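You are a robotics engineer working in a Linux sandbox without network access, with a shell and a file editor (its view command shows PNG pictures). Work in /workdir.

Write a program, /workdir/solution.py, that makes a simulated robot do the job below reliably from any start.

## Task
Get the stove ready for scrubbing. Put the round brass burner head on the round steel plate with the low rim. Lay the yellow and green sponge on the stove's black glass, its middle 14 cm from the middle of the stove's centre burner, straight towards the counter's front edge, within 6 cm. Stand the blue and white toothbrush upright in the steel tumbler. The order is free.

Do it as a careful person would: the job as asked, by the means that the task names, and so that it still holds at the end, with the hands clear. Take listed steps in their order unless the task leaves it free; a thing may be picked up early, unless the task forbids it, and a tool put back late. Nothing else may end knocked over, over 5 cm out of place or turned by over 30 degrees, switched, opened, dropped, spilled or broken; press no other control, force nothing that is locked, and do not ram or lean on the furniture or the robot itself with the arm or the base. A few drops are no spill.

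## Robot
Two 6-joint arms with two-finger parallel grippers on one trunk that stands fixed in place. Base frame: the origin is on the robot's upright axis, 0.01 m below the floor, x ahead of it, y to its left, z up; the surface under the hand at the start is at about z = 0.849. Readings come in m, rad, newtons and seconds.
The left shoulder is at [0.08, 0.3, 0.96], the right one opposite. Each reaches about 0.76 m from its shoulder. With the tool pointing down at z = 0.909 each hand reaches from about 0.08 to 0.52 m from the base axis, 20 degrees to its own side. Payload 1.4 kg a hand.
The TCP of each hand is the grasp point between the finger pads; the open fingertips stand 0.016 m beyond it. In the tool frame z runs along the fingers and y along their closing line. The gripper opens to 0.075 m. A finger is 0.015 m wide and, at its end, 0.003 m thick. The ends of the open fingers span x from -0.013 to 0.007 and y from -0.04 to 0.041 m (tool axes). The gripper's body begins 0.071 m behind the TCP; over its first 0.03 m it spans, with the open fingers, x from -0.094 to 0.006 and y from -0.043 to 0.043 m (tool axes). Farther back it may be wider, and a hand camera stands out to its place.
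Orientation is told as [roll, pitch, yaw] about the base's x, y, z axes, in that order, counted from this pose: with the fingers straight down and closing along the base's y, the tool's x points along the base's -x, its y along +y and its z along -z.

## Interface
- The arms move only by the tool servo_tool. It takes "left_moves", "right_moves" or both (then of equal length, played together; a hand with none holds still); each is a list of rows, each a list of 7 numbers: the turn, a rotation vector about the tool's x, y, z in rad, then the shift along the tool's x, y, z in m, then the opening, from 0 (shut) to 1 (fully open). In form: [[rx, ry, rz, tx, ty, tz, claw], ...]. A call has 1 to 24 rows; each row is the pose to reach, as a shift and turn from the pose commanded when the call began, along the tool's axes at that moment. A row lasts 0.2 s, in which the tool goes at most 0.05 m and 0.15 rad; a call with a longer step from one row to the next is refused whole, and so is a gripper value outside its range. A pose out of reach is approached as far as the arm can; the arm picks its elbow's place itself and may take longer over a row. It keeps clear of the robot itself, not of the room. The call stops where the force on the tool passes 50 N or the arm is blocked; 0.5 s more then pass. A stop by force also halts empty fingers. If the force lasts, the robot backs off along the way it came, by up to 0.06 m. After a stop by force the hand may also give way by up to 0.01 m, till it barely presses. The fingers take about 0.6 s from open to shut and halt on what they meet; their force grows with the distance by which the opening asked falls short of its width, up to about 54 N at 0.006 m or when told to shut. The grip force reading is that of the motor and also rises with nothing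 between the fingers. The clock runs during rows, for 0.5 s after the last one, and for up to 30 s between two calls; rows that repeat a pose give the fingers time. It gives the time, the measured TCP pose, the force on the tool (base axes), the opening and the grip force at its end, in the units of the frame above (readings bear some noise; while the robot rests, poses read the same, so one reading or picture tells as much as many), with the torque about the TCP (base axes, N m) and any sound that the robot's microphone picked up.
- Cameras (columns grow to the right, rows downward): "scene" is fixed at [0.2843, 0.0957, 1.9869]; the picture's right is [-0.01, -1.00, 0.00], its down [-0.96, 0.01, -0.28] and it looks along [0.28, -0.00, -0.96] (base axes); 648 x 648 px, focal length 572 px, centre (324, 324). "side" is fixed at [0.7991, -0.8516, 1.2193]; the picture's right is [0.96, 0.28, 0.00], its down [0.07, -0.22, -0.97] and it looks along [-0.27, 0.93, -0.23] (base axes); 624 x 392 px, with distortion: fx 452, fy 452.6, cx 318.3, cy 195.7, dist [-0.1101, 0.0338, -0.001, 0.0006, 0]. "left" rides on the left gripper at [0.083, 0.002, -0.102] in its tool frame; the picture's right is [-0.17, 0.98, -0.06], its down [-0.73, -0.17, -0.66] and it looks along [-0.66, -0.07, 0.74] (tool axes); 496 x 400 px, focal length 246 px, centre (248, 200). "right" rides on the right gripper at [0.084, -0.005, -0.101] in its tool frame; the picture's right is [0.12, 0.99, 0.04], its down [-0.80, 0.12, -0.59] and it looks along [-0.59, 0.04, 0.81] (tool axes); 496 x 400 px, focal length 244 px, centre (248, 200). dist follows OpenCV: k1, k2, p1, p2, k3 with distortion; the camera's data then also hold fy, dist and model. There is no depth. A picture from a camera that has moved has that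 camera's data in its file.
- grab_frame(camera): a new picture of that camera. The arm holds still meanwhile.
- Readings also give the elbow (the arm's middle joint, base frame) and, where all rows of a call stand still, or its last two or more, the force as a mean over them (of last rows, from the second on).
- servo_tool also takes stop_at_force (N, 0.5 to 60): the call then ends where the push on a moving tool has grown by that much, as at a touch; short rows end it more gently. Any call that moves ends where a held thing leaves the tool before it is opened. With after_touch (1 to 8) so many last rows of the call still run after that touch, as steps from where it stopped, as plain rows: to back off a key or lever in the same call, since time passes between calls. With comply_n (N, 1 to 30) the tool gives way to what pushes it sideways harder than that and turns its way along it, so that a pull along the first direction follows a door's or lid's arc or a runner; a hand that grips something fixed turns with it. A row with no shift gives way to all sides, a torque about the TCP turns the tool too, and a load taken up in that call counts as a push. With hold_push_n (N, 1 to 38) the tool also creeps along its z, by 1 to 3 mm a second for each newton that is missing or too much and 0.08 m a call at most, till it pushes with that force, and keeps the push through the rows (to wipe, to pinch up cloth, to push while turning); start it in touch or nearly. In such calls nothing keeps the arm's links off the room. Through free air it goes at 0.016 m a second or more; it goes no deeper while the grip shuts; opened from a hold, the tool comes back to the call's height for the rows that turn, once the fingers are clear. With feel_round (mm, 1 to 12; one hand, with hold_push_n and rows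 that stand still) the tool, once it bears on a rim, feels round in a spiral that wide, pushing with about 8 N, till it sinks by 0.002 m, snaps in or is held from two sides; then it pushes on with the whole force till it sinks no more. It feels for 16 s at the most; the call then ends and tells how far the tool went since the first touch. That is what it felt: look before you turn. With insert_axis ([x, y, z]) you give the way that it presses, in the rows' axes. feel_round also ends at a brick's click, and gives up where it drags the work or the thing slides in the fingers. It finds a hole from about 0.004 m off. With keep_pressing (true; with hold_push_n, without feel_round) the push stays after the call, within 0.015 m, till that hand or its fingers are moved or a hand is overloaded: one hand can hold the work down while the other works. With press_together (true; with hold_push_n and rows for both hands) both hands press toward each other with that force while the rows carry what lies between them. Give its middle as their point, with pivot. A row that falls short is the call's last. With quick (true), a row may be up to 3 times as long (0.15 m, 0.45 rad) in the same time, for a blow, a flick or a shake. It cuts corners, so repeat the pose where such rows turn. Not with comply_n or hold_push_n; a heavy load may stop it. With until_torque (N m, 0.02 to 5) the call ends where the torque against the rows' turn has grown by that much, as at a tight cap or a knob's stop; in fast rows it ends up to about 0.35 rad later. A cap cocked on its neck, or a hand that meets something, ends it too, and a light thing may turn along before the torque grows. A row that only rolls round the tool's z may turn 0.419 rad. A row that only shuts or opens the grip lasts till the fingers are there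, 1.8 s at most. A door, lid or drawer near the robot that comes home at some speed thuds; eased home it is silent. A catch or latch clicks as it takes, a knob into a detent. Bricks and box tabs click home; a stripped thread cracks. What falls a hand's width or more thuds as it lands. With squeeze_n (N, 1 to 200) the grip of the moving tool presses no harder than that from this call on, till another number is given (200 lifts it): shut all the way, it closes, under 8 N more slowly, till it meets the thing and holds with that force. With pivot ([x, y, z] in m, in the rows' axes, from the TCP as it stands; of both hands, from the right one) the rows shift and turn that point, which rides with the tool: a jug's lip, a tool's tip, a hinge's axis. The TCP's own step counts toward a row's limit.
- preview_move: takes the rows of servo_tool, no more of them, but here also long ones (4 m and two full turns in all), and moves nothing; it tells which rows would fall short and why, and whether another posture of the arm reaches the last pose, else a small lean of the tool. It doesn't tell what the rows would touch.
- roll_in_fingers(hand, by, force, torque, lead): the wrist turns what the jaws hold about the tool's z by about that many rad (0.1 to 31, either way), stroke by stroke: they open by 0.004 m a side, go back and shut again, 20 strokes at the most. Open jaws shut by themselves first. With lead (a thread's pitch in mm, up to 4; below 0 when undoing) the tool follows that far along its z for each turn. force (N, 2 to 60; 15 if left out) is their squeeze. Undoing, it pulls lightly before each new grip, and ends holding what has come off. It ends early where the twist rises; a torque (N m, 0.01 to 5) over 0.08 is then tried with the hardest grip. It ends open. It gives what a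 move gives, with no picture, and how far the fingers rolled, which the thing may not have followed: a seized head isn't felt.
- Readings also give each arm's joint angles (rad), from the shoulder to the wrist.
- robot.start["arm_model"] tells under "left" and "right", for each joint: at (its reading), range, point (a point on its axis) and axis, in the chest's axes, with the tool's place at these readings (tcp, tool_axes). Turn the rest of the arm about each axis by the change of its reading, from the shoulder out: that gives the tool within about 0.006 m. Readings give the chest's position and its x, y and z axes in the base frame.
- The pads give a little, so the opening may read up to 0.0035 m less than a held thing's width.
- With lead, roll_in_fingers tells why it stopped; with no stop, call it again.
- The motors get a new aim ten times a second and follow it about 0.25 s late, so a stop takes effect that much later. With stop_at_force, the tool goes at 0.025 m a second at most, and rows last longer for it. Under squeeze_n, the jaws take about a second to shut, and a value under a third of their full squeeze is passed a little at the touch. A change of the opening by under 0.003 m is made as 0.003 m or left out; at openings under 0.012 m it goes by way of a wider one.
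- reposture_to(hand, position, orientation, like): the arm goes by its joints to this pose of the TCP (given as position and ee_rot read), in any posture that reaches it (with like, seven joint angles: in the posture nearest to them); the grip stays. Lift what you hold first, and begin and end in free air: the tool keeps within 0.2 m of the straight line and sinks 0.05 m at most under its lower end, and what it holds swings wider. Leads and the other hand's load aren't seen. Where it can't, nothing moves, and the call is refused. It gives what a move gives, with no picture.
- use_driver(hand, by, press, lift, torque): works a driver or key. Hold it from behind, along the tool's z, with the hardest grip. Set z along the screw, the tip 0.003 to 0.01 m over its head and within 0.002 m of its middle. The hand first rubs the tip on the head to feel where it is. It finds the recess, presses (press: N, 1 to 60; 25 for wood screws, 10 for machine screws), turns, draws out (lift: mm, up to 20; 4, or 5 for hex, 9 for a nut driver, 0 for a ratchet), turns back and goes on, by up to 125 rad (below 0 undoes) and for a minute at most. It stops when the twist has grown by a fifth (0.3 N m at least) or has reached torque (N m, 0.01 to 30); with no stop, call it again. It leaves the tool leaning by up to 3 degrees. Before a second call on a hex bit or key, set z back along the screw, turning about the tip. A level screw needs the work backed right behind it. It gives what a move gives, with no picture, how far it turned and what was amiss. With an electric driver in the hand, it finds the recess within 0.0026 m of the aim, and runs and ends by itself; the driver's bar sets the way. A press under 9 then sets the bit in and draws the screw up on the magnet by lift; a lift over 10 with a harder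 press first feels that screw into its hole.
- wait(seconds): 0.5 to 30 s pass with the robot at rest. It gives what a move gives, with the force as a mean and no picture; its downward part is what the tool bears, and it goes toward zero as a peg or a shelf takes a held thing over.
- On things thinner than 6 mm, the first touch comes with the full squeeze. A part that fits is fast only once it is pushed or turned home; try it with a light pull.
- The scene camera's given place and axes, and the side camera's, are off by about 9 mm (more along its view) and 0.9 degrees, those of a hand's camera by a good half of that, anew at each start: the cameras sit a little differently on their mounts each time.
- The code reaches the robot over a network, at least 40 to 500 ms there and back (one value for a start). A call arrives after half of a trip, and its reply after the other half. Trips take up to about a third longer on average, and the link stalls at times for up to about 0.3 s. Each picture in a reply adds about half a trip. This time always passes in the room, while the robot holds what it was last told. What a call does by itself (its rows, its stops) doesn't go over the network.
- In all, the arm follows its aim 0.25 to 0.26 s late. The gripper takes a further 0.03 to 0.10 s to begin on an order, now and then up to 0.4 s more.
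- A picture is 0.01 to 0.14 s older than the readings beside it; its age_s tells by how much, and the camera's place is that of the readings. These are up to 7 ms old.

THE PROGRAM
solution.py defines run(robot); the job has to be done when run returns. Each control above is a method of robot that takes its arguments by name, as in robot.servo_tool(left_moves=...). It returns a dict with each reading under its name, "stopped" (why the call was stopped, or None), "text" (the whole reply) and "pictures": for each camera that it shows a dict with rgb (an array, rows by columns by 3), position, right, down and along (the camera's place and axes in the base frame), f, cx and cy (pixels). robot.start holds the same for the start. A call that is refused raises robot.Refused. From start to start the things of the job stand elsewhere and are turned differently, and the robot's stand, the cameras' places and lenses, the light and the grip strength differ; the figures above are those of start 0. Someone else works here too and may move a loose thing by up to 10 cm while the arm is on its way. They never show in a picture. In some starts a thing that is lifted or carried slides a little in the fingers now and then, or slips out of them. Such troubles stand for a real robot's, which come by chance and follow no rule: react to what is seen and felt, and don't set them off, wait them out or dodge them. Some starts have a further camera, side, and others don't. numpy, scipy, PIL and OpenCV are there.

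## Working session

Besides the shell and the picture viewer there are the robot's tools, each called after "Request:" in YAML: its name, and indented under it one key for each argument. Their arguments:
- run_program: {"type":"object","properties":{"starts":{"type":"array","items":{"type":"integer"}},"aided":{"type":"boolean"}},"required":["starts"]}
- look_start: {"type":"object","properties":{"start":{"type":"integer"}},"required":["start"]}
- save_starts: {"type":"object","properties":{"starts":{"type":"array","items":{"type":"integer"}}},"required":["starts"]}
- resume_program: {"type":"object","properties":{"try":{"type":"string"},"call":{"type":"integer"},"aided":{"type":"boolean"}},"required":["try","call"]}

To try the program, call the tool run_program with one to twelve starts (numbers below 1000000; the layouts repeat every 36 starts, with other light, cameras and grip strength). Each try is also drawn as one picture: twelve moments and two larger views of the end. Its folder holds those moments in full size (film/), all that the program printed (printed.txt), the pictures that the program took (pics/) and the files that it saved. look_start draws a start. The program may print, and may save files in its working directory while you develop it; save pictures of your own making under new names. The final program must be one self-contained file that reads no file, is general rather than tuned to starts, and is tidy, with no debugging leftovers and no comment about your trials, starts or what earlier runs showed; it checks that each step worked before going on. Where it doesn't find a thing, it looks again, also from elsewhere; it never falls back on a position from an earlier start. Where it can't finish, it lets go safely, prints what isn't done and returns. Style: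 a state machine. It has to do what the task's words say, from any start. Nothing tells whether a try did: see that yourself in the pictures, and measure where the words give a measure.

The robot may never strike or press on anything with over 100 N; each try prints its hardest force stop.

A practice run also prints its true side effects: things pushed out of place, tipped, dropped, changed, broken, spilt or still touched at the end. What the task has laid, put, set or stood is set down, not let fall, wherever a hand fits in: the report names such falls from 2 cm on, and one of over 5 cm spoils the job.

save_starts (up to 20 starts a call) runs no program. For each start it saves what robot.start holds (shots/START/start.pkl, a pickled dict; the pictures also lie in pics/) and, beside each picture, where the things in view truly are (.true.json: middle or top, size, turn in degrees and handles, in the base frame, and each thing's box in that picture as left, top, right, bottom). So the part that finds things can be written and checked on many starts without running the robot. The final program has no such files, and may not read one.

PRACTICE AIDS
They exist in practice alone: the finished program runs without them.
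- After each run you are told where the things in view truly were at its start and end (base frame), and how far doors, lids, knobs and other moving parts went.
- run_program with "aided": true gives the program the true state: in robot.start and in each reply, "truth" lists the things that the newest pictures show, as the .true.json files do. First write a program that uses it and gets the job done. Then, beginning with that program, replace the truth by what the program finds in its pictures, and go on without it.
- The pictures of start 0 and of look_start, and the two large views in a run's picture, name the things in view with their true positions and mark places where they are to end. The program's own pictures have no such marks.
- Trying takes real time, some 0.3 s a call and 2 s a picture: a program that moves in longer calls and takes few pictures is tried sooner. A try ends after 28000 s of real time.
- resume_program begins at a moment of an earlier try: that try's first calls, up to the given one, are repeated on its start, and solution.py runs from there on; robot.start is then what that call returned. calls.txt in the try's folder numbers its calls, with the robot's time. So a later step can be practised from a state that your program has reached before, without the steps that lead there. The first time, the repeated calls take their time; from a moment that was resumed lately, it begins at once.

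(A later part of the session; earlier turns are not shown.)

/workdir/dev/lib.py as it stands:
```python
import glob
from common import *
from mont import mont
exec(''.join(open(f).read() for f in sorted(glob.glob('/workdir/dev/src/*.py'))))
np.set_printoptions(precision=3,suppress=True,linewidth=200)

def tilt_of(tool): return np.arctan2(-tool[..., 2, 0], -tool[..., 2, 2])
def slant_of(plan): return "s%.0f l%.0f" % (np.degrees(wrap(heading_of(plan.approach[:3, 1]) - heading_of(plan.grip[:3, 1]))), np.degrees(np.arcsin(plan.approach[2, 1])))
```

```bash
cd /workdir && wc dev/src/*.py && cat dev/src/60_job.py
```

```text
   37   226  1582 dev/src/00_head.py
  160   726  5695 dev/src/10_geometry.py
  284  1827 15534 dev/src/20_pictures.py
  185  1210 10978 dev/src/30_arm.py
  286  1777 14614 dev/src/40_things.py
  213  1458 13391 dev/src/50_kitchen.py
  418  2023 20161 dev/src/60_job.py
 1583  9247 81955 total


# The job

class Job:
    """The state machine. Each state is a method that returns the next state; a Setback leads to recover."""

    TRIES, SETBACKS, STEPS = 12, 8, 400

    def __init__(self, robot):
        self.robot = robot
        self.arms = [Arm(robot, "left"), Arm(robot, "right")]
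        self.kitchen = Kitchen(self.arms)
        self.thing = self.plan = self.arm = self.grip = self.taken_at = self.target = None
        self.tries, self.setbacks, self.given_up = Counter(), Counter(), set()

    def run(self):
        state = self.raise_hands
        for _ in range(self.STEPS):
            try:
                state = state()
            except (Setback, self.robot.Refused) as setback:
                print("Setback:", setback)
                self.setbacks[self.thing] += 1
                state = self.recover if self.setbacks[self.thing] < self.SETBACKS + 4 else None
            if state is None:
                break
        self.let_go()
        self.report()

    # States

    def raise_hands(self):
        """Both hands go straight up, leaning no more than the wrists need."""
        for arm in self.arms:
            heading, start, waypoints = arm.posture[0], arm.pose, []
            leaned = turn(2, heading) @ turn(1, -np.arange(0, 1.3, 0.02)) @ turn(2, -heading) @ shift(-origin(start)) @ start
            for height in np.linspace(start[2, 3], max(start[2, 3], COUNTER_HEIGHT + 0.22), 7)[1:]:
                postures = arm.kinematics.posture(shift([*origin(start)[:2], height]) @ leaned)
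                waypoints.append(postures[np.argmax((postures[:, 3] < 1.45) & (postures[:, 2] > 0.6))])
            arm.follow(waypoints)
            arm.command_known = False
            arm.restate_command()
        return self.map_room

    def map_room(self):
        for swing in (0.0, 0.0, 0.6, 1.2):
            if swing:
                for arm in self.arms:
                    arm.follow([arm.kinematics.posture(self.rest_pose(arm, swing))])
            if self.find_fixtures(self.scene()):
                return self.survey
        print("The stove or the counter's edge is not to be seen.")
        return None

    def survey(self):
        """With the arms out of the way, finds everything anew from above."""
        for arm in self.arms:
            self.park(arm)
            arm.kinematics = arm.kinematics_with(arm.offsets)
        picture = self.scene()
        for each in (*self.kitchen.vessels, *self.kitchen.things):
            each.find(picture)
        return self.decide

    def decide(self):
        for self.thing in self.kitchen.things:
            if self.tries[self.thing] >= self.TRIES or self.setbacks[self.thing] >= self.SETBACKS:
                self.given_up.add(self.thing)
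            if self.thing not in self.given_up and not self.thing.done():
                return self.search if self.missing() else self.choose
        return None

    def search(self):
        """Looks again for what is missing: from above, then by hand where it was last and along the counter."""
        kitchen, thing = self.kitchen, self.thing
        self.find_missing(self.scene())
        spots = carry(kitchen.edge, np.array([[x, y, 0.0] for y in np.arange(-0.8, 0.5, 0.16) for x in (0.12, 0.32)]))
        spots = [origin(kitchen.resting(shift(spot))) for spot in spots]
        views = [(arm, spot) for arm in self.arms for spot in spots if apart(spot, arm.kinematics.base) < 0.7]
        if thing.last_place is not None:
            views.insert(0, (self.nearest_arm(thing.last_place), thing.last_place))
        for arm, spot in views:
            if not self.missing():
                return self.decide
            self.take_arm(arm)
            pose = kitchen.viewpoint(arm, spot, pointing(arm.heading_to(spot), 0.1), 0.3)
            if pose is not None:
                self.go(arm, pose)
                self.find_missing(arm.look())
        if self.missing():
            print(f"The {thing.name} or its place is not to be found.")
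            self.given_up.add(thing)
        return self.decide

    def choose(self):
        """Plans with which arm and grip the thing is taken, and whether it needs a stopover."""
        self.tries[self.thing] += 1
        self.thing.last_place = origin(self.thing.pose)
        self.plan = self.kitchen.plan(self.thing, self.arm)
        arm = self.plan.arm if self.plan else self.nearest_arm(origin(self.thing.pose))
        if arm is not self.arm:
            self.take_arm(arm)
            return self.survey
        if self.plan is None:
            raise Setback(f"no grip brings the {self.thing.name} to its place")
        return self.approach

    def approach(self):
        """Takes a close look; if things aren't where they were thought to be, the plan is made again."""
        arm, thing = self.arm, self.thing
        believed, middle = thing.facing(arm), carry(thing.pose, thing.model).mean(0)
        arm.set_claw(FULL_OPENING)
        self.sight_tumbler()
        for tool, distance in ((believed @ self.plan.approach, 0.19), (pointing(arm.heading_to(middle), 0.1), 0.26)):
            if thing.aim(self.view(middle, tool, distance)):
                self.anchor(origin(believed))
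                change = inverse(believed) @ thing.facing(arm)
                changed = np.linalg.norm(origin(change)) > 0.014 or np.linalg.norm(rotation_of(change)) > 0.12
                return self.choose if self.vessels_moved() or changed or self.plan_outdated() else self.align
        thing.empty_places.append(middle)
        raise Setback(f"the {thing.name} is not where it was seen")

    def align(self):
        """Hovers over the thing until the picture shows it squarely under the fingers."""
        arm, thing = self.arm, self.thing
        arm.set_claw(thing.opening(self.plan.approach))
        self.go(arm, self.hover(), thing)
        for _ in range(6):
            believed = self.hover()
            arm.settle(believed, thing.across)
            if not thing.aim(arm.look()):
                raise Setback(f"the {thing.name} is gone from under the hand")
            if np.linalg.norm(origin(believed) - origin(self.hover())) > 0.018 or self.plan_outdated():
                return self.choose
            miss = inverse(arm.pose) @ self.hover()
            if abs(miss[1, 3]) < 1.5 * thing.across and np.linalg.norm(origin(miss)) < 0.007 and np.linalg.norm(rotation_of(miss)) < 0.06:
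                return self.grasp
        raise Setback(f"the hand doesn't come to rest over the {thing.name}")

    def grasp(self):
        arm, thing = self.arm, self.thing
        wanted = thing.facing(arm) @ self.plan.approach
        opening = arm.claw
        lifting = abs(wanted[2, 1]) * (opening - np.mean(thing.widths)) / 2
        if arm.touch_down(wanted, 0.009, -0.002 if thing.tips_above else 0.012, 0.008 + lifting) > 0.009:
            raise Setback(f"the fingers don't get down beside the {thing.name}")
        self.taken_at = arm.pose
        arm.set_claw(0.0, thing.squeeze, rows=3)
        if not thing.widths[0] < arm.opening < thing.widths[1]:
            arm.set_claw(min(opening, arm.opening + 0.02))
            raise Setback(f"the fingers missed the {thing.name}")
        off = inverse(wanted) @ shift(UP * (wanted[2, 3] - arm.pose[2, 3])) @ arm.pose
        self.grip = self.plan.grip @ motion(rotation_of(off) * [0, 1, 0], origin(off) * [1, 0, 1])
        arm.load = thing.weight
        self.rise(arm, thing.rise, 0.3)
        self.check_hold()
        return self.transport

    def transport(self):
        """Carries the thing over its place, and on if that has been moved meanwhile."""
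        arm, thing = self.arm, self.thing
        if self.plan.stopover is None:
            self.sight_tumbler()
        self.go(arm, self.over_target(), thing)
        if self.check_hold() or self.vessels_moved():
            self.tries[thing] += 1
            if self.tries[thing] > self.TRIES + 2:
                raise Setback(f"the {thing.name} doesn't come to rest over its place")
            return self.transport
        return self.set_down

    def set_down(self):
        arm, thing = self.arm, self.thing
        inserting = thing is self.kitchen.brush and self.plan.stopover is None
        arm.settle(self.over_target(), 0.003)
        if arm.touch_down(self.target, 0.016, 0.016) > 0.03:
            raise Setback(f"the {thing.name} meets something on its way down")
        if inserting and thing.handle_shows(arm.look(), arm.pose @ inverse(self.grip)):
            self.rise(arm, thing.lift, 0.5)
            raise Setback("the toothbrush has gone down beside the tumbler")
        thing.pose, thing.last_place = None, origin(arm.pose @ inverse(self.grip))
        self.grip, arm.load = None, 0.0
        arm.set_claw(thing.claw, rows=3)
        if inserting:
            self.back_away(arm)
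        else:
            self.rise(arm, thing.rise + 0.015, 0.4)
        return self.survey

    def recover(self):
        """Gets the hand into free air. A thing that it still holds goes on to its place, or at last back."""
        if self.kitchen.stove is None:
            return self.raise_hands
        arm = self.arm
        if self.grip is not None:
            arm.play([arm.command] * 6)
            if arm.opening < self.thing.widths[0]:
                self.thing.last_place = origin(self.kitchen.resting(arm.pose))
                self.grip, arm.load = None, 0.0
        if arm is not None:
            with contextlib.suppress(Setback):
                self.rise(arm, 0.04, 0.5)
        for each in self.arms:
            each.restate_command()
        if self.grip is None:
            return self.survey
        self.vessels_moved()
        self.kitchen.tumbler.sighted = False
        if self.setbacks[self.thing] % 3 == 0 or self.setbacks[self.thing] >= self.SETBACKS:
            self.plan = self.plan._replace(stopover=self.taken_at)
        return self.transport

    def let_go(self):
        """Sets down what is still held, right where it is, and takes the hands away."""
        try:
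            if self.grip is not None:
                self.arm.touch_down(self.arm.pose, 0.0, self.arm.pose[2, 3] - self.kitchen.counter)
                self.grip, self.arm.load = None, 0.0
                self.arm.set_claw(self.thing.claw, rows=3)
                self.rise(self.arm, 0.05, 0.4)
            for arm in self.arms if self.kitchen.stove is not None else []:
                self.park(arm)
        except (Setback, self.robot.Refused) as setback:
            print("The hands are not clear:", setback)

    def report(self):
        for thing in self.kitchen.things:
            print(f"The {thing.name} is {'' if thing.done() else 'NOT '}{thing.place}.")

    # Seeing

    def scene(self):
        shot = self.robot.grab_frame(camera="scene")["pictures"]["scene"]
        picture = Picture(shot, camera_pose(shot) @ (self.arm or self.arms[0]).scene_fix)
        for arm in self.arms:
            arm.hide_in(picture)
        return picture

    def find_fixtures(self, picture):
        stove = find_stove(picture, self.kitchen.counter)
        edge = None if stove is None else find_counter_edge(picture, stove)
        if edge is not None:
            self.kitchen.stove, self.kitchen.edge = stove, edge
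        return edge is not None

    def missing(self):
        return [each for each in (self.thing.vessel, self.thing) if each is not None and not each.seen()]

    def find_missing(self, picture):
        for each in self.missing():
            each.find(picture)

    def vessels_moved(self):
        picture = self.scene()
        return any([vessel.follow(picture) for vessel in self.kitchen.vessels])

    def view(self, point, tool, distance):
        pose = self.kitchen.viewpoint(self.arm, point, tool, distance)
        if pose is None:
            raise Setback(f"the {self.arm.hand} hand can't get a view")
        self.go(self.arm, pose)
        return self.arm.look()

    def anchor(self, place):
        """Far out over the stove the arm's readings err the most: a thing that has not moved there corrects them."""
        offset = origin(self.thing.pose) - place
        if self.kitchen.on_stove(place) and 0.008 < np.linalg.norm(offset) < 0.03:
            pose = self.thing.spot(self.scene())
            if pose is None or apart(origin(pose), place) < 0.006:
                self.arm.kinematics = Kinematics(self.arm.kinematics.base - 0.8 * offset)
                self.thing.pose = shift(-0.8 * offset) @ self.thing.pose

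    def sight_tumbler(self):
        tumbler = self.kitchen.tumbler
        if self.thing.vessel is not tumbler or tumbler.sighted:
            return
        for swing, distance in ((0.0, 0.22), (0.5, 0.27)):
            tool = pointing(self.arm.heading_to(tumbler.place) + swing, 0.2)
            if tumbler.sight(self.view(tumbler.place + UP * tumbler.rim, tool, distance)):
                return
        raise Setback("the tumbler is not where it was seen")

    def check_hold(self):
        """Makes sure that the thing is still held; tells whether it has shifted in the fingers."""
        if self.arm.opening < self.thing.widths[0]:
            raise Setback(f"the {self.thing.name} slipped out")
        self.thing.held_grip(self.arm.look(), self.arm.pose, self.grip)
        return False

    def take_arm(self, arm):
        """From here on this arm works, and places count as it reads them."""
        if arm is self.arm:
            return
        for each in self.arms:
            self.park(each)
        before, self.arm = self.arm, arm
        scene = self.scene()
        if not arm.calibrated:
            try:
                self.calibrate(arm, scene)
            except Setback:
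                self.arm = before
                raise
        self.kitchen.counter = arm.counter
        self.find_fixtures(scene)

    def calibrate(self, arm, scene):
        """Finds the arm's joint offsets, its camera's mount and the counter's height, and ties the scene picture in."""
        kitchen = self.kitchen
        arm.set_claw(FULL_OPENING)
        inward = heading_of(kitchen.edge[:3, 0])
        for swing, tilt in ((0.0, 1.0), (0.3, 0.9), (-0.3, 1.1)):
            self.go(arm, shift(arm.kinematics.base + level(inward + swing) * 0.4 + UP * 0.16) @ pointing(inward + swing, tilt))
            picture = arm.look()
            tips = find_fingertips(picture, picture.project(FINGERTIPS, arm.mount))
            if tips is not None:
                break
        pictures, readings = [], []
        for pose in self.calibration_poses(arm):
            self.go(arm, pose)
            pictures.append(arm.look())
            readings.append(arm.reading)
        matches = speckle_matches(pictures, kitchen.counter, kitchen.bare)
        if tips is None or len(matches) < 5:
            raise Setback(f"the {arm.hand} camera shows too little to be calibrated")
        readings = np.array(readings)

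        def misfits(p):
            mount = arm.told_mount @ motion(p[6:9], p[9:12])
            cameras = arm.kinematics_with(p[:6]).pose(readings + p[:6]) @ mount
            rows = [(picture.project(picture.on_plane(a, COUNTER_HEIGHT + p[12], cameras[i]), cameras[j]) - b) / 4 for i, j, a, b in matches]
            rows.append((picture.project(FINGERTIPS, mount) - tips) / 0.5)
            return np.concatenate([row.ravel() for row in rows])

        fit = robust_fit(misfits, [0.01] * 3 + [0.04] * 3 + [0.007] * 3 + [0.004] * 3 + [0.02])
        arm.offsets, arm.mount, arm.calibrated = fit[:6], arm.told_mount @ motion(fit[6:9], fit[9:12]), True
        arm.kinematics, arm.counter = arm.kinematics_with(arm.offsets), COUNTER_HEIGHT + fit[12]
        for picture, reading in zip(pictures, readings):
            picture.pose = arm.kinematics.pose(reading + arm.offsets) @ arm.mount
        ties = speckle_ties(scene, pictures, arm.counter, kitchen.bare)
        if ties:
            points, pixels = map(np.array, zip(*ties))
            fit = robust_fit(lambda p: (scene.project(points, scene.pose @ motion(p[:3], p[3:])) - pixels).ravel() / 4, [0.012] * 3 + [0.008, 0.008, 0.015])
            arm.scene_fix = motion(fit[:3], fit[3:])
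            scene.pose = scene.pose @ arm.scene_fix

    def calibration_poses(self, arm):
        """Shifted, rolled and tilted views of the widest bare part of the counter in easy reach."""
        kitchen, best = self.kitchen, (-np.inf, [])
        out, side, up, swing, tilt = np.array([[0.05, 0.0, 0.19, 0.0, 0.5], [0.0, 0.05, 0.16, 0.0, 0.2], [0.0, 0.02, 0.14, -0.7, 0.1], [0.0, 0.0, 0.11, 0.0, 0.05],
                                               [0.0, -0.02, 0.14, 0.7, 0.1], [0.0, -0.05, 0.16, 0.0, 0.2], [-0.04, 0.0, 0.17, 0.0, 0.15]]).T
        for reach, heading in itertools.product((0.34, 0.38, 0.42, 0.45), heading_of(kitchen.edge[:3, 0]) + np.arange(-0.9, 1.0, 0.15)):
            spot = standing([*(arm.kinematics.base + level(heading) * reach)[:2], kitchen.counter], heading)
            poses = spot @ shift(np.c_[out, side, up]) @ pointing(swing, tilt)
            poses = poses[np.isfinite(kitchen.strain(arm, poses, FULL_OPENING, wanted=0.06))]
            seen = carry(spot, np.array([[x, y, 0.0] for x in np.linspace(-0.05, 0.15, 9) for y in np.linspace(-0.15, 0.15, 9)]))
            score = kitchen.bare(seen).mean() + 0.15 * len(poses) - 0.3 * apart(origin(spot), origin(kitchen.stove))
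            best = max(best, (score, poses), key=lambda each: each[0])
        return best[1]

    # Moving

    def nearest_arm(self, point):
        return min(self.arms, key=lambda arm: apart(arm.kinematics.base, point) - 0.1 * (arm is self.arm))

    def go(self, arm, pose, thing=None):
        grip = self.grip if arm is self.arm else None
        arm.follow(self.kitchen.path(arm, pose, thing if grip is None else self.thing, grip), 1.0 if grip is None else 0.7)

    def slide(self, arm, way, pace):
        """Straight along the way, drawing back as far as the reach demands."""
        back = np.outer(np.arange(0, 0.08, 0.004), -level(arm.posture[0]))
        waypoints = []
        for share in (0.25, 0.5, 0.75, 1.0):
            poses = shift(back + way * share) @ arm.pose
            waypoints += list(arm.kinematics.posture(poses[arm.leeway(poses).min(1) > 0.01][:1]))
        if waypoints:
            arm.follow(waypoints, pace)

    def rise(self, arm, height, pace):
        self.slide(arm, UP * height, pace)

    def back_away(self, arm):
        self.slide(arm, -0.1 * arm.pose[:3, 2] + UP * 0.02, 0.5)

    def rest_pose(self, arm, swing):
        heading = swing * np.sign(arm.kinematics.base[1])
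        return shift(arm.kinematics.base + level(heading) * 0.27 + UP * 0.1) @ pointing(heading, 0.3)

    def park(self, arm):
        """Folds the arm and swings it to its own side until it is off the counter."""
        poses = [self.rest_pose(arm, swing) for swing in np.arange(-0.2, 1.5, 0.1)]
        pose = min(poses, key=lambda each: max(local(self.kitchen.edge, origin(each))[0], -0.18))
        if np.linalg.norm(origin(pose) - origin(arm.pose)) > 0.04:
            self.go(arm, pose)

    def plan_outdated(self):
        """Whether the planned grip has become much harder, now that the thing's place is better known."""
        pose = self.thing.facing(self.arm) @ self.plan.approach
        return self.kitchen.visit_strain(self.arm, self.thing, pose[None], self.thing.rise, self.thing.opening(self.plan.approach))[0] > self.plan.cost + 1

    def hover(self):
        return shift(UP * self.thing.rise) @ self.thing.facing(self.arm) @ self.plan.approach

    def over_target(self):
        """Chooses the tool's pose for setting the thing down; returns the pose above it."""
        if self.plan.stopover is not None:
            self.target = self.plan.stopover
            return shift(UP * self.thing.rise) @ self.target
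        cost, self.target = self.kitchen.best_target(self.arm, self.thing, self.grip)
        if np.isinf(cost):
            raise Setback(f"the place of the {self.thing.name} can't be reached with this grip")
        return shift(UP * self.thing.lift) @ self.target


def run(robot):
    Job(robot).run()
```

```bash
cd /workdir/dev && cat build.sh ed.py tr.sh pl.py && cat debug.py src/debug.py 2>/dev/null | head -150
```

```text
#!/bin/bash
cd /workdir/dev
cat src/*.py > ../solution.py
if [ "$1" = dev ]; then cat debug.py >> ../solution.py; cat >> ../solution.py <<'F'


_run = run
def run(robot):
    import contextlib, io
    out = io.StringIO()
    try:
        with contextlib.redirect_stdout(out), contextlib.redirect_stderr(out): _run(robot)
    finally:
        open("trace.txt", "w").write(out.getvalue())
        print(*[l[:150] for l in out.getvalue().split("\n") if l.startswith(("Setback", "Traceback", "RESULT", "   ~moved")) or "NOT" in l][-6:], sep="\n")
F
fi
python3 names.py
def sub(path, old, new, count=1):
    s=open(path).read(); assert old in s, (path, old[:70]); open(path,'w').write(s.replace(old,new,count))
def between(path, a, b, new):
    s=open(path).read(); i=s.index(a); j=s.index(b,i+1) if b else len(s); open(path,'w').write(s[:i]+new+s[j:])
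H,G,P,A,T,K,J=['/workdir/dev/src/'+n for n in '00_head.py 10_geometry.py 20_pictures.py 30_arm.py 40_things.py 50_kitchen.py 60_job.py'.split()]
D='/workdir/dev/debug.py'
#!/bin/bash
# tr.sh RUN from_call to_call
awk -v a=${2:-0} -v b=${3:-99999} '/^[A-Z_]+ \[call/{n=$3+0} n>=a&&n<=b' /workdir/runs/$1/trace.txt | sed 's/  */ /g; s/ cpu [0-9]*//; s/array//; s/\[ /[/g; s/'"'"'//g; s/\.,/,/g' | grep -v "follow.*False" | awk '/^[A-Z_]+ \[call/{printf "\n%s %s:",substr($1,1,5),$3; next}{printf "%s;",substr($0,1,'${W:-170}')}'; echo
from lib import *
import sys
def kin(base):
    return Kinematics(base)
def plays(run): return pickle.load(open(f'/workdir/runs/{run}/plays.pkl','rb'))
if __name__=='__main__':
    np.set_printoptions(precision=1,suppress=True,linewidth=220,formatter={'float':lambda v:'%5.0f'%v})
    N={"burner head": "small burner head", "sponge": "sponge", "toothbrush": "old toothbrush"}
    prev=None
    for p in plays(sys.argv[1]):
        if any(int(a)<=p['n']<=int(b) for a,b in (r.split('-') for r in sys.argv[2:])):
            k=kin(p['base']); r,c=k.pose(p['reading']),k.pose(p['command']); t=p['truth'].get(N.get(p['thing']))
            print(p['n'],p['state'][:3],'%2d'%p['rows'],'p',' '.join('%.1f'%v for v in origin(r)*1000),'t%.1f'%np.degrees(tilt_of(r)),'c-r',(origin(c)-origin(r))*1000,'lead',(p['command']-p['reading'])[1:4]*1000,'dq',(p['reading']-prev['reading'])[1:4]*1000,'F',np.array(p['force']),'o%.0f'%(p['opening']*1000),t and (np.array(t['centre'])*1000),t and t.get('tilt'))
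        prev=p


# ---- development wrapper (not part of the final program) ----
import pickle, time, traceback
np.set_printoptions(precision=1, suppress=True, linewidth=220)
_T, _LOG, _S = {}, [], {"state": "", "n": 0, "t": 0}
_N = {"burner head": "small burner head", "sponge": "sponge", "toothbrush": "old toothbrush"}
_MID = {"burner head": 0.012, "sponge": 0.0165, "toothbrush": 0.0085}


def tilt_of(tool):
    return np.arctan2(-tool[..., 2, 0], -tool[..., 2, 2])


def slant_of(plan):
    return "skew %.0f lean %.0f" % (np.degrees(wrap(heading_of(plan.approach[:3, 1]) - heading_of(plan.grip[:3, 1]))), np.degrees(np.arcsin(plan.approach[2, 1])))


class _Robot:
    def __init__(self, robot):
        self._r, self.start, self.Refused = robot, robot.start, robot.Refused
        self._truth(robot.start)

    def _truth(self, r):
        t = r.get("truth") or []
        for x in (t if isinstance(t, list) else t["things"]):
            old = _T.get(x["name"])
            if old and x["name"] in ("steel plate", "steel tumbler", *_N.values()) and np.linalg.norm(np.subtract(old["centre"], x["centre"])) > 0.004 and _S["state"] not in ("grasp", "transport", "set_down"):
                print("   ~moved", x["name"], old["centre"], x["centre"], "call", _S["n"])
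            _T[x["name"]] = x

    def __getattr__(self, name):
        def call(**kw):
            r = getattr(self._r, name)(**kw)
            _S["n"] += 1; _S["t"] = r.get("t", _S["t"])
            self._truth(r)
            extra = [l for l in r["text"].split("\n") if l.split(":")[0] not in self.start and "allow a turn" not in l and l != "taken" and "mean force" not in l]
            if extra or r["stopped"]: print("   !call", _S["n"], name, r["stopped"], extra)
            if _S.get("trace") and name == "servo_tool":
                h = "left" if "left_moves" in kw else "right"
                _S["trace"].append("%.1f/%.0f" % (r[h + "_position"][2] * 1000, r[h + "_contact_force"][2]))
            return r
        return call


def _wrap(cls, name, after=None, before=None):
    f = getattr(cls, name) if cls else globals()[name]
    def g(*a, **k):
        if before: before(*a, **k)
        r = f(*a, **k)
        if after:
            try: after(r, *a, **k)
            except Exception: traceback.print_exc()
        return r
    g.__name__ = name
    if cls: setattr(cls, name, g)
    else: globals()[name] = g


def _err(thing, pose=None):
    pose = thing.pose if pose is None else pose
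    if pose is None: return "None"
    p = origin(pose @ shift(UP * _MID[thing.name])); t = _T.get(_N[thing.name])
    if t is None: return "at %s h%.0f" % (p * 1000, np.degrees(heading_of(pose[:3, 0])))
    s = "err %s" % ((p - t["centre"]) * 1000)
    if thing.name == "toothbrush": s += " yaw %.0f" % np.degrees(wrap(heading_of(pose[:3, 0]) - np.radians(t["yaw"])))
    if t.get("tilt"): s += " tilt %s/%.0f" % (t["tilt"], np.degrees(np.arccos(np.clip(pose[2, 2], -1, 1))))
    return s


def _verr(p, n):
    return None if p is None else ((p - (_T[n]["centre"] if n in _T else 0))[:2] * 1000)


def _state(n):
    def before(job):
        _S["state"] = n; print("%s [call %d t %.0f cpu %.0f]" % (n.upper(), _S["n"], _S["t"], time.process_time()))
    return before


def _keep(p, cam, tool=None):
    job = _S["job"]
    _LOG.append(dict(n=_S["n"], state=_S["state"], cam=cam, pose=p.pose, tool=tool, thing=job.thing and job.thing.name, believed=job.thing and job.thing.pose, grip=job.grip,
                     hidden=np.packbits(p.hidden), truth=dict(_T), counter=job.kitchen.counter, tumbler=job.kitchen.tumbler.place, stove=job.kitchen.stove, edge=job.kitchen.edge, plate=job.kitchen.plate.place,
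                     png=cv2.imencode(".png", _S["shot"]["rgb"])[1], f=p.focal, c=p.centre + .5))


for _n in ("raise_hands", "map_room", "survey", "search", "choose", "approach", "align", "grasp", "transport", "set_down", "recover", "inspect", "let_go", "withdraw", "calibrate_arm"):
    if hasattr(Job, _n): _wrap(Job, _n, before=_state(_n))
_wrap(Picture, "__init__", before=lambda p, shot, pose: _S.update(shot=shot))
_wrap(Arm, "look", lambda p, a: _keep(p, a.hand, a.pose))
_wrap(Job, "scene", lambda p, j: _keep(p, "scene"))
_found = lambda r, j, *a, **k: print("   found plate", _verr(j.kitchen.plate.place, "steel plate"), "tumbler", _verr(j.kitchen.tumbler.place, "steel tumbler"), *["| %s %s" % (t.name[:6], "DONE " * bool(t.done()) + _err(t)) for t in j.kitchen.things])
_wrap(Job, "survey", _found); _wrap(Job, "find_missing", _found)
_wrap(None, "speckle_ties", lambda r, *a: _S.update(ties=len(r)))
_wrap(Vessel, "follow", lambda r, v, p: print("   follow %.3f" % v.radius, r, _S["discs"]))
_wrap(Vessel, "sight", lambda r, v, p: print("   sight", r, _verr(v.place, "steel tumbler"), _S["discs"]))
_wrap(Job, "anchor", lambda r, j, p: np.any(d := j.arm.kinematics.base - j.arm.kinematics_with(j.arm.offsets).base) and print("   anchor", d * 1000))
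_wrap(Toothbrush, "handle_shows", lambda r, *a: print("   handle shows", r))
_wrap(Job, "take_arm", lambda r, j, a: _S["state"] != "search" and print("   calib", a.hand, np.degrees(a.offsets), "mount", (origin(a.mount) - origin(a.told_mount)) * 1000, "counter %.4f" % j.kitchen.counter, _T.get("gas stove", {}).get("foot_top_z"), "ties", _S.get("ties"),
      "stove", _verr(origin(j.kitchen.stove @ shift([-.034, 0, 0])), "gas stove"), "goal", j.kitchen.sponge_goal() * 1000, "edge %.1f" % np.degrees(heading_of(j.kitchen.edge[:3, 0]))))
_wrap(None, "speckle_matches", lambda r, p, *a: print("   matches", len(r), "of", len(p), "pictures"))
_wrap(None, "fit_outline", lambda r, *a, **k: _S.update(misfit=r[1], scale=np.nan if r[0] is None else np.linalg.norm(r[0][:3, 0])))
_wrap(Thing, "aim", lambda r, t, p: print("   aim", r, "misfit %.2f scale %.3f" % (_S["misfit"], _S["scale"]), _err(t)))
_wrap(Thing, "held_grip", lambda r, t, p, tool, grip: print("   held misfit %.2f scale %.3f open %.4f" % (_S["misfit"], _S["scale"], _S["job"].arm.opening), "seen", _err(t, tool @ inverse(r)), "| assumed", _err(t, tool @ inverse(grip)), "| swing %.0f" % np.degrees(rotation_of(inverse(r) @ grip)[1]), "slide", origin(inverse(r) @ grip) * 1000))
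_wrap(Kitchen, "plan", lambda r, k, t, f: print("   plan", t.name, r and ("cost %.2f" % r.cost, r.arm.hand, "tilt %.0f" % np.degrees(tilt_of(r.grip)), "x %.3f" % r.grip[0, 3], "q", np.degrees(r.arm.kinematics.posture(t.facing(r.arm) @ r.approach)).round(), slant_of(r), "stop", None if r.stopover is None else origin(r.stopover) * 1000)))
_wrap(Job, "over_target", lambda _, j: (r := j.target) is not None and _S["state"] == "transport" and print("   target", origin(r) * 1000, "tilt %.0f" % np.degrees(tilt_of(r)), "q", np.degrees(j.arm.kinematics.posture(r)).round(), "room %.3f" % j.kitchen.clearance(j.arm, j.arm.kinematics.posture(r), j.thing.claw, j.thing, None, True)))
_wrap(None, "bright_discs", lambda r, *a: _S.update(discs=["%.2f" % d[0] for d in r[:2]]))
_wrap(Arm, "settle", lambda r, a, pose, *x: print("   settle", _S["n"] - _S["n0"], "miss", origin(inverse(a.pose) @ pose) * 1000), lambda *a: _S.update(n0=_S["n"]))
_wrap(Arm, "touch_down", lambda r, a, pose, *x: (print("   touch %.1f" % (r * 1000), "miss", origin(inverse(a.pose) @ pose) * 1000, *_S["trace"]), _S.update(trace=None)), lambda *a: _S.update(trace=["z:"]))


_PLAYS = []
_wrap(Arm, "play", lambda r, a, c, **k: _PLAYS.append(dict(n=_S["n"], t=_S["t"], state=_S["state"], hand=a.hand, base=a.nominal.base, true_base=a.kinematics.base, offsets=a.offsets, rows=len(c), command=a.command, reading=a.reading, opening=a.opening,
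      force=a.reply[a.hand + "_contact_force"], grip=a.reply[a.hand + "_grip_force"], held=_S["job"].grip is not None, thing=_S["job"].thing and _S["job"].thing.name, truth={n: _T.get(n) for n in (*_N.values(), "steel tumbler")})))


def run(robot):
    job = _S["job"] = Job(_Robot(robot))
    try:
        job.run()
    except Exception:
        print(traceback.format_exc())
    k = job.kitchen
    if "gas stove" in _T and k.edge is not None:
        st = _T["gas stove"]; burner = np.array(st["centre"]) + level(np.radians(st["yaw"] + 90)) * .034; c = lambda n: np.array(_T[n]["centre"])
        print("RESULT head %.0f z%.0f t%s | sponge %.0f b%.0f z%.0f | brush %.0f z%.0f t%s tumbler t%s" % (1000 * apart(c("small burner head"), c("steel plate")), 1000 * (c("small burner head") - c("steel plate"))[2], _T["small burner head"].get("tilt"),
              1000 * apart(c("sponge"), burner - k.edge[:3, 0] * .14), 1000 * apart(c("sponge"), burner), 1000 * (c("sponge")[2] - st["foot_top_z"][0]), 1000 * apart(c("old toothbrush"), c("steel tumbler")), 1000 * (c("old toothbrush")[2] - st["foot_top_z"][0]), _T["old toothbrush"].get("tilt"), _T["steel tumbler"].get("tilt")))
    pickle.dump(_LOG, open("log.pkl", "wb"))
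    pickle.dump(_PLAYS, open("plays.pkl", "wb"))
```

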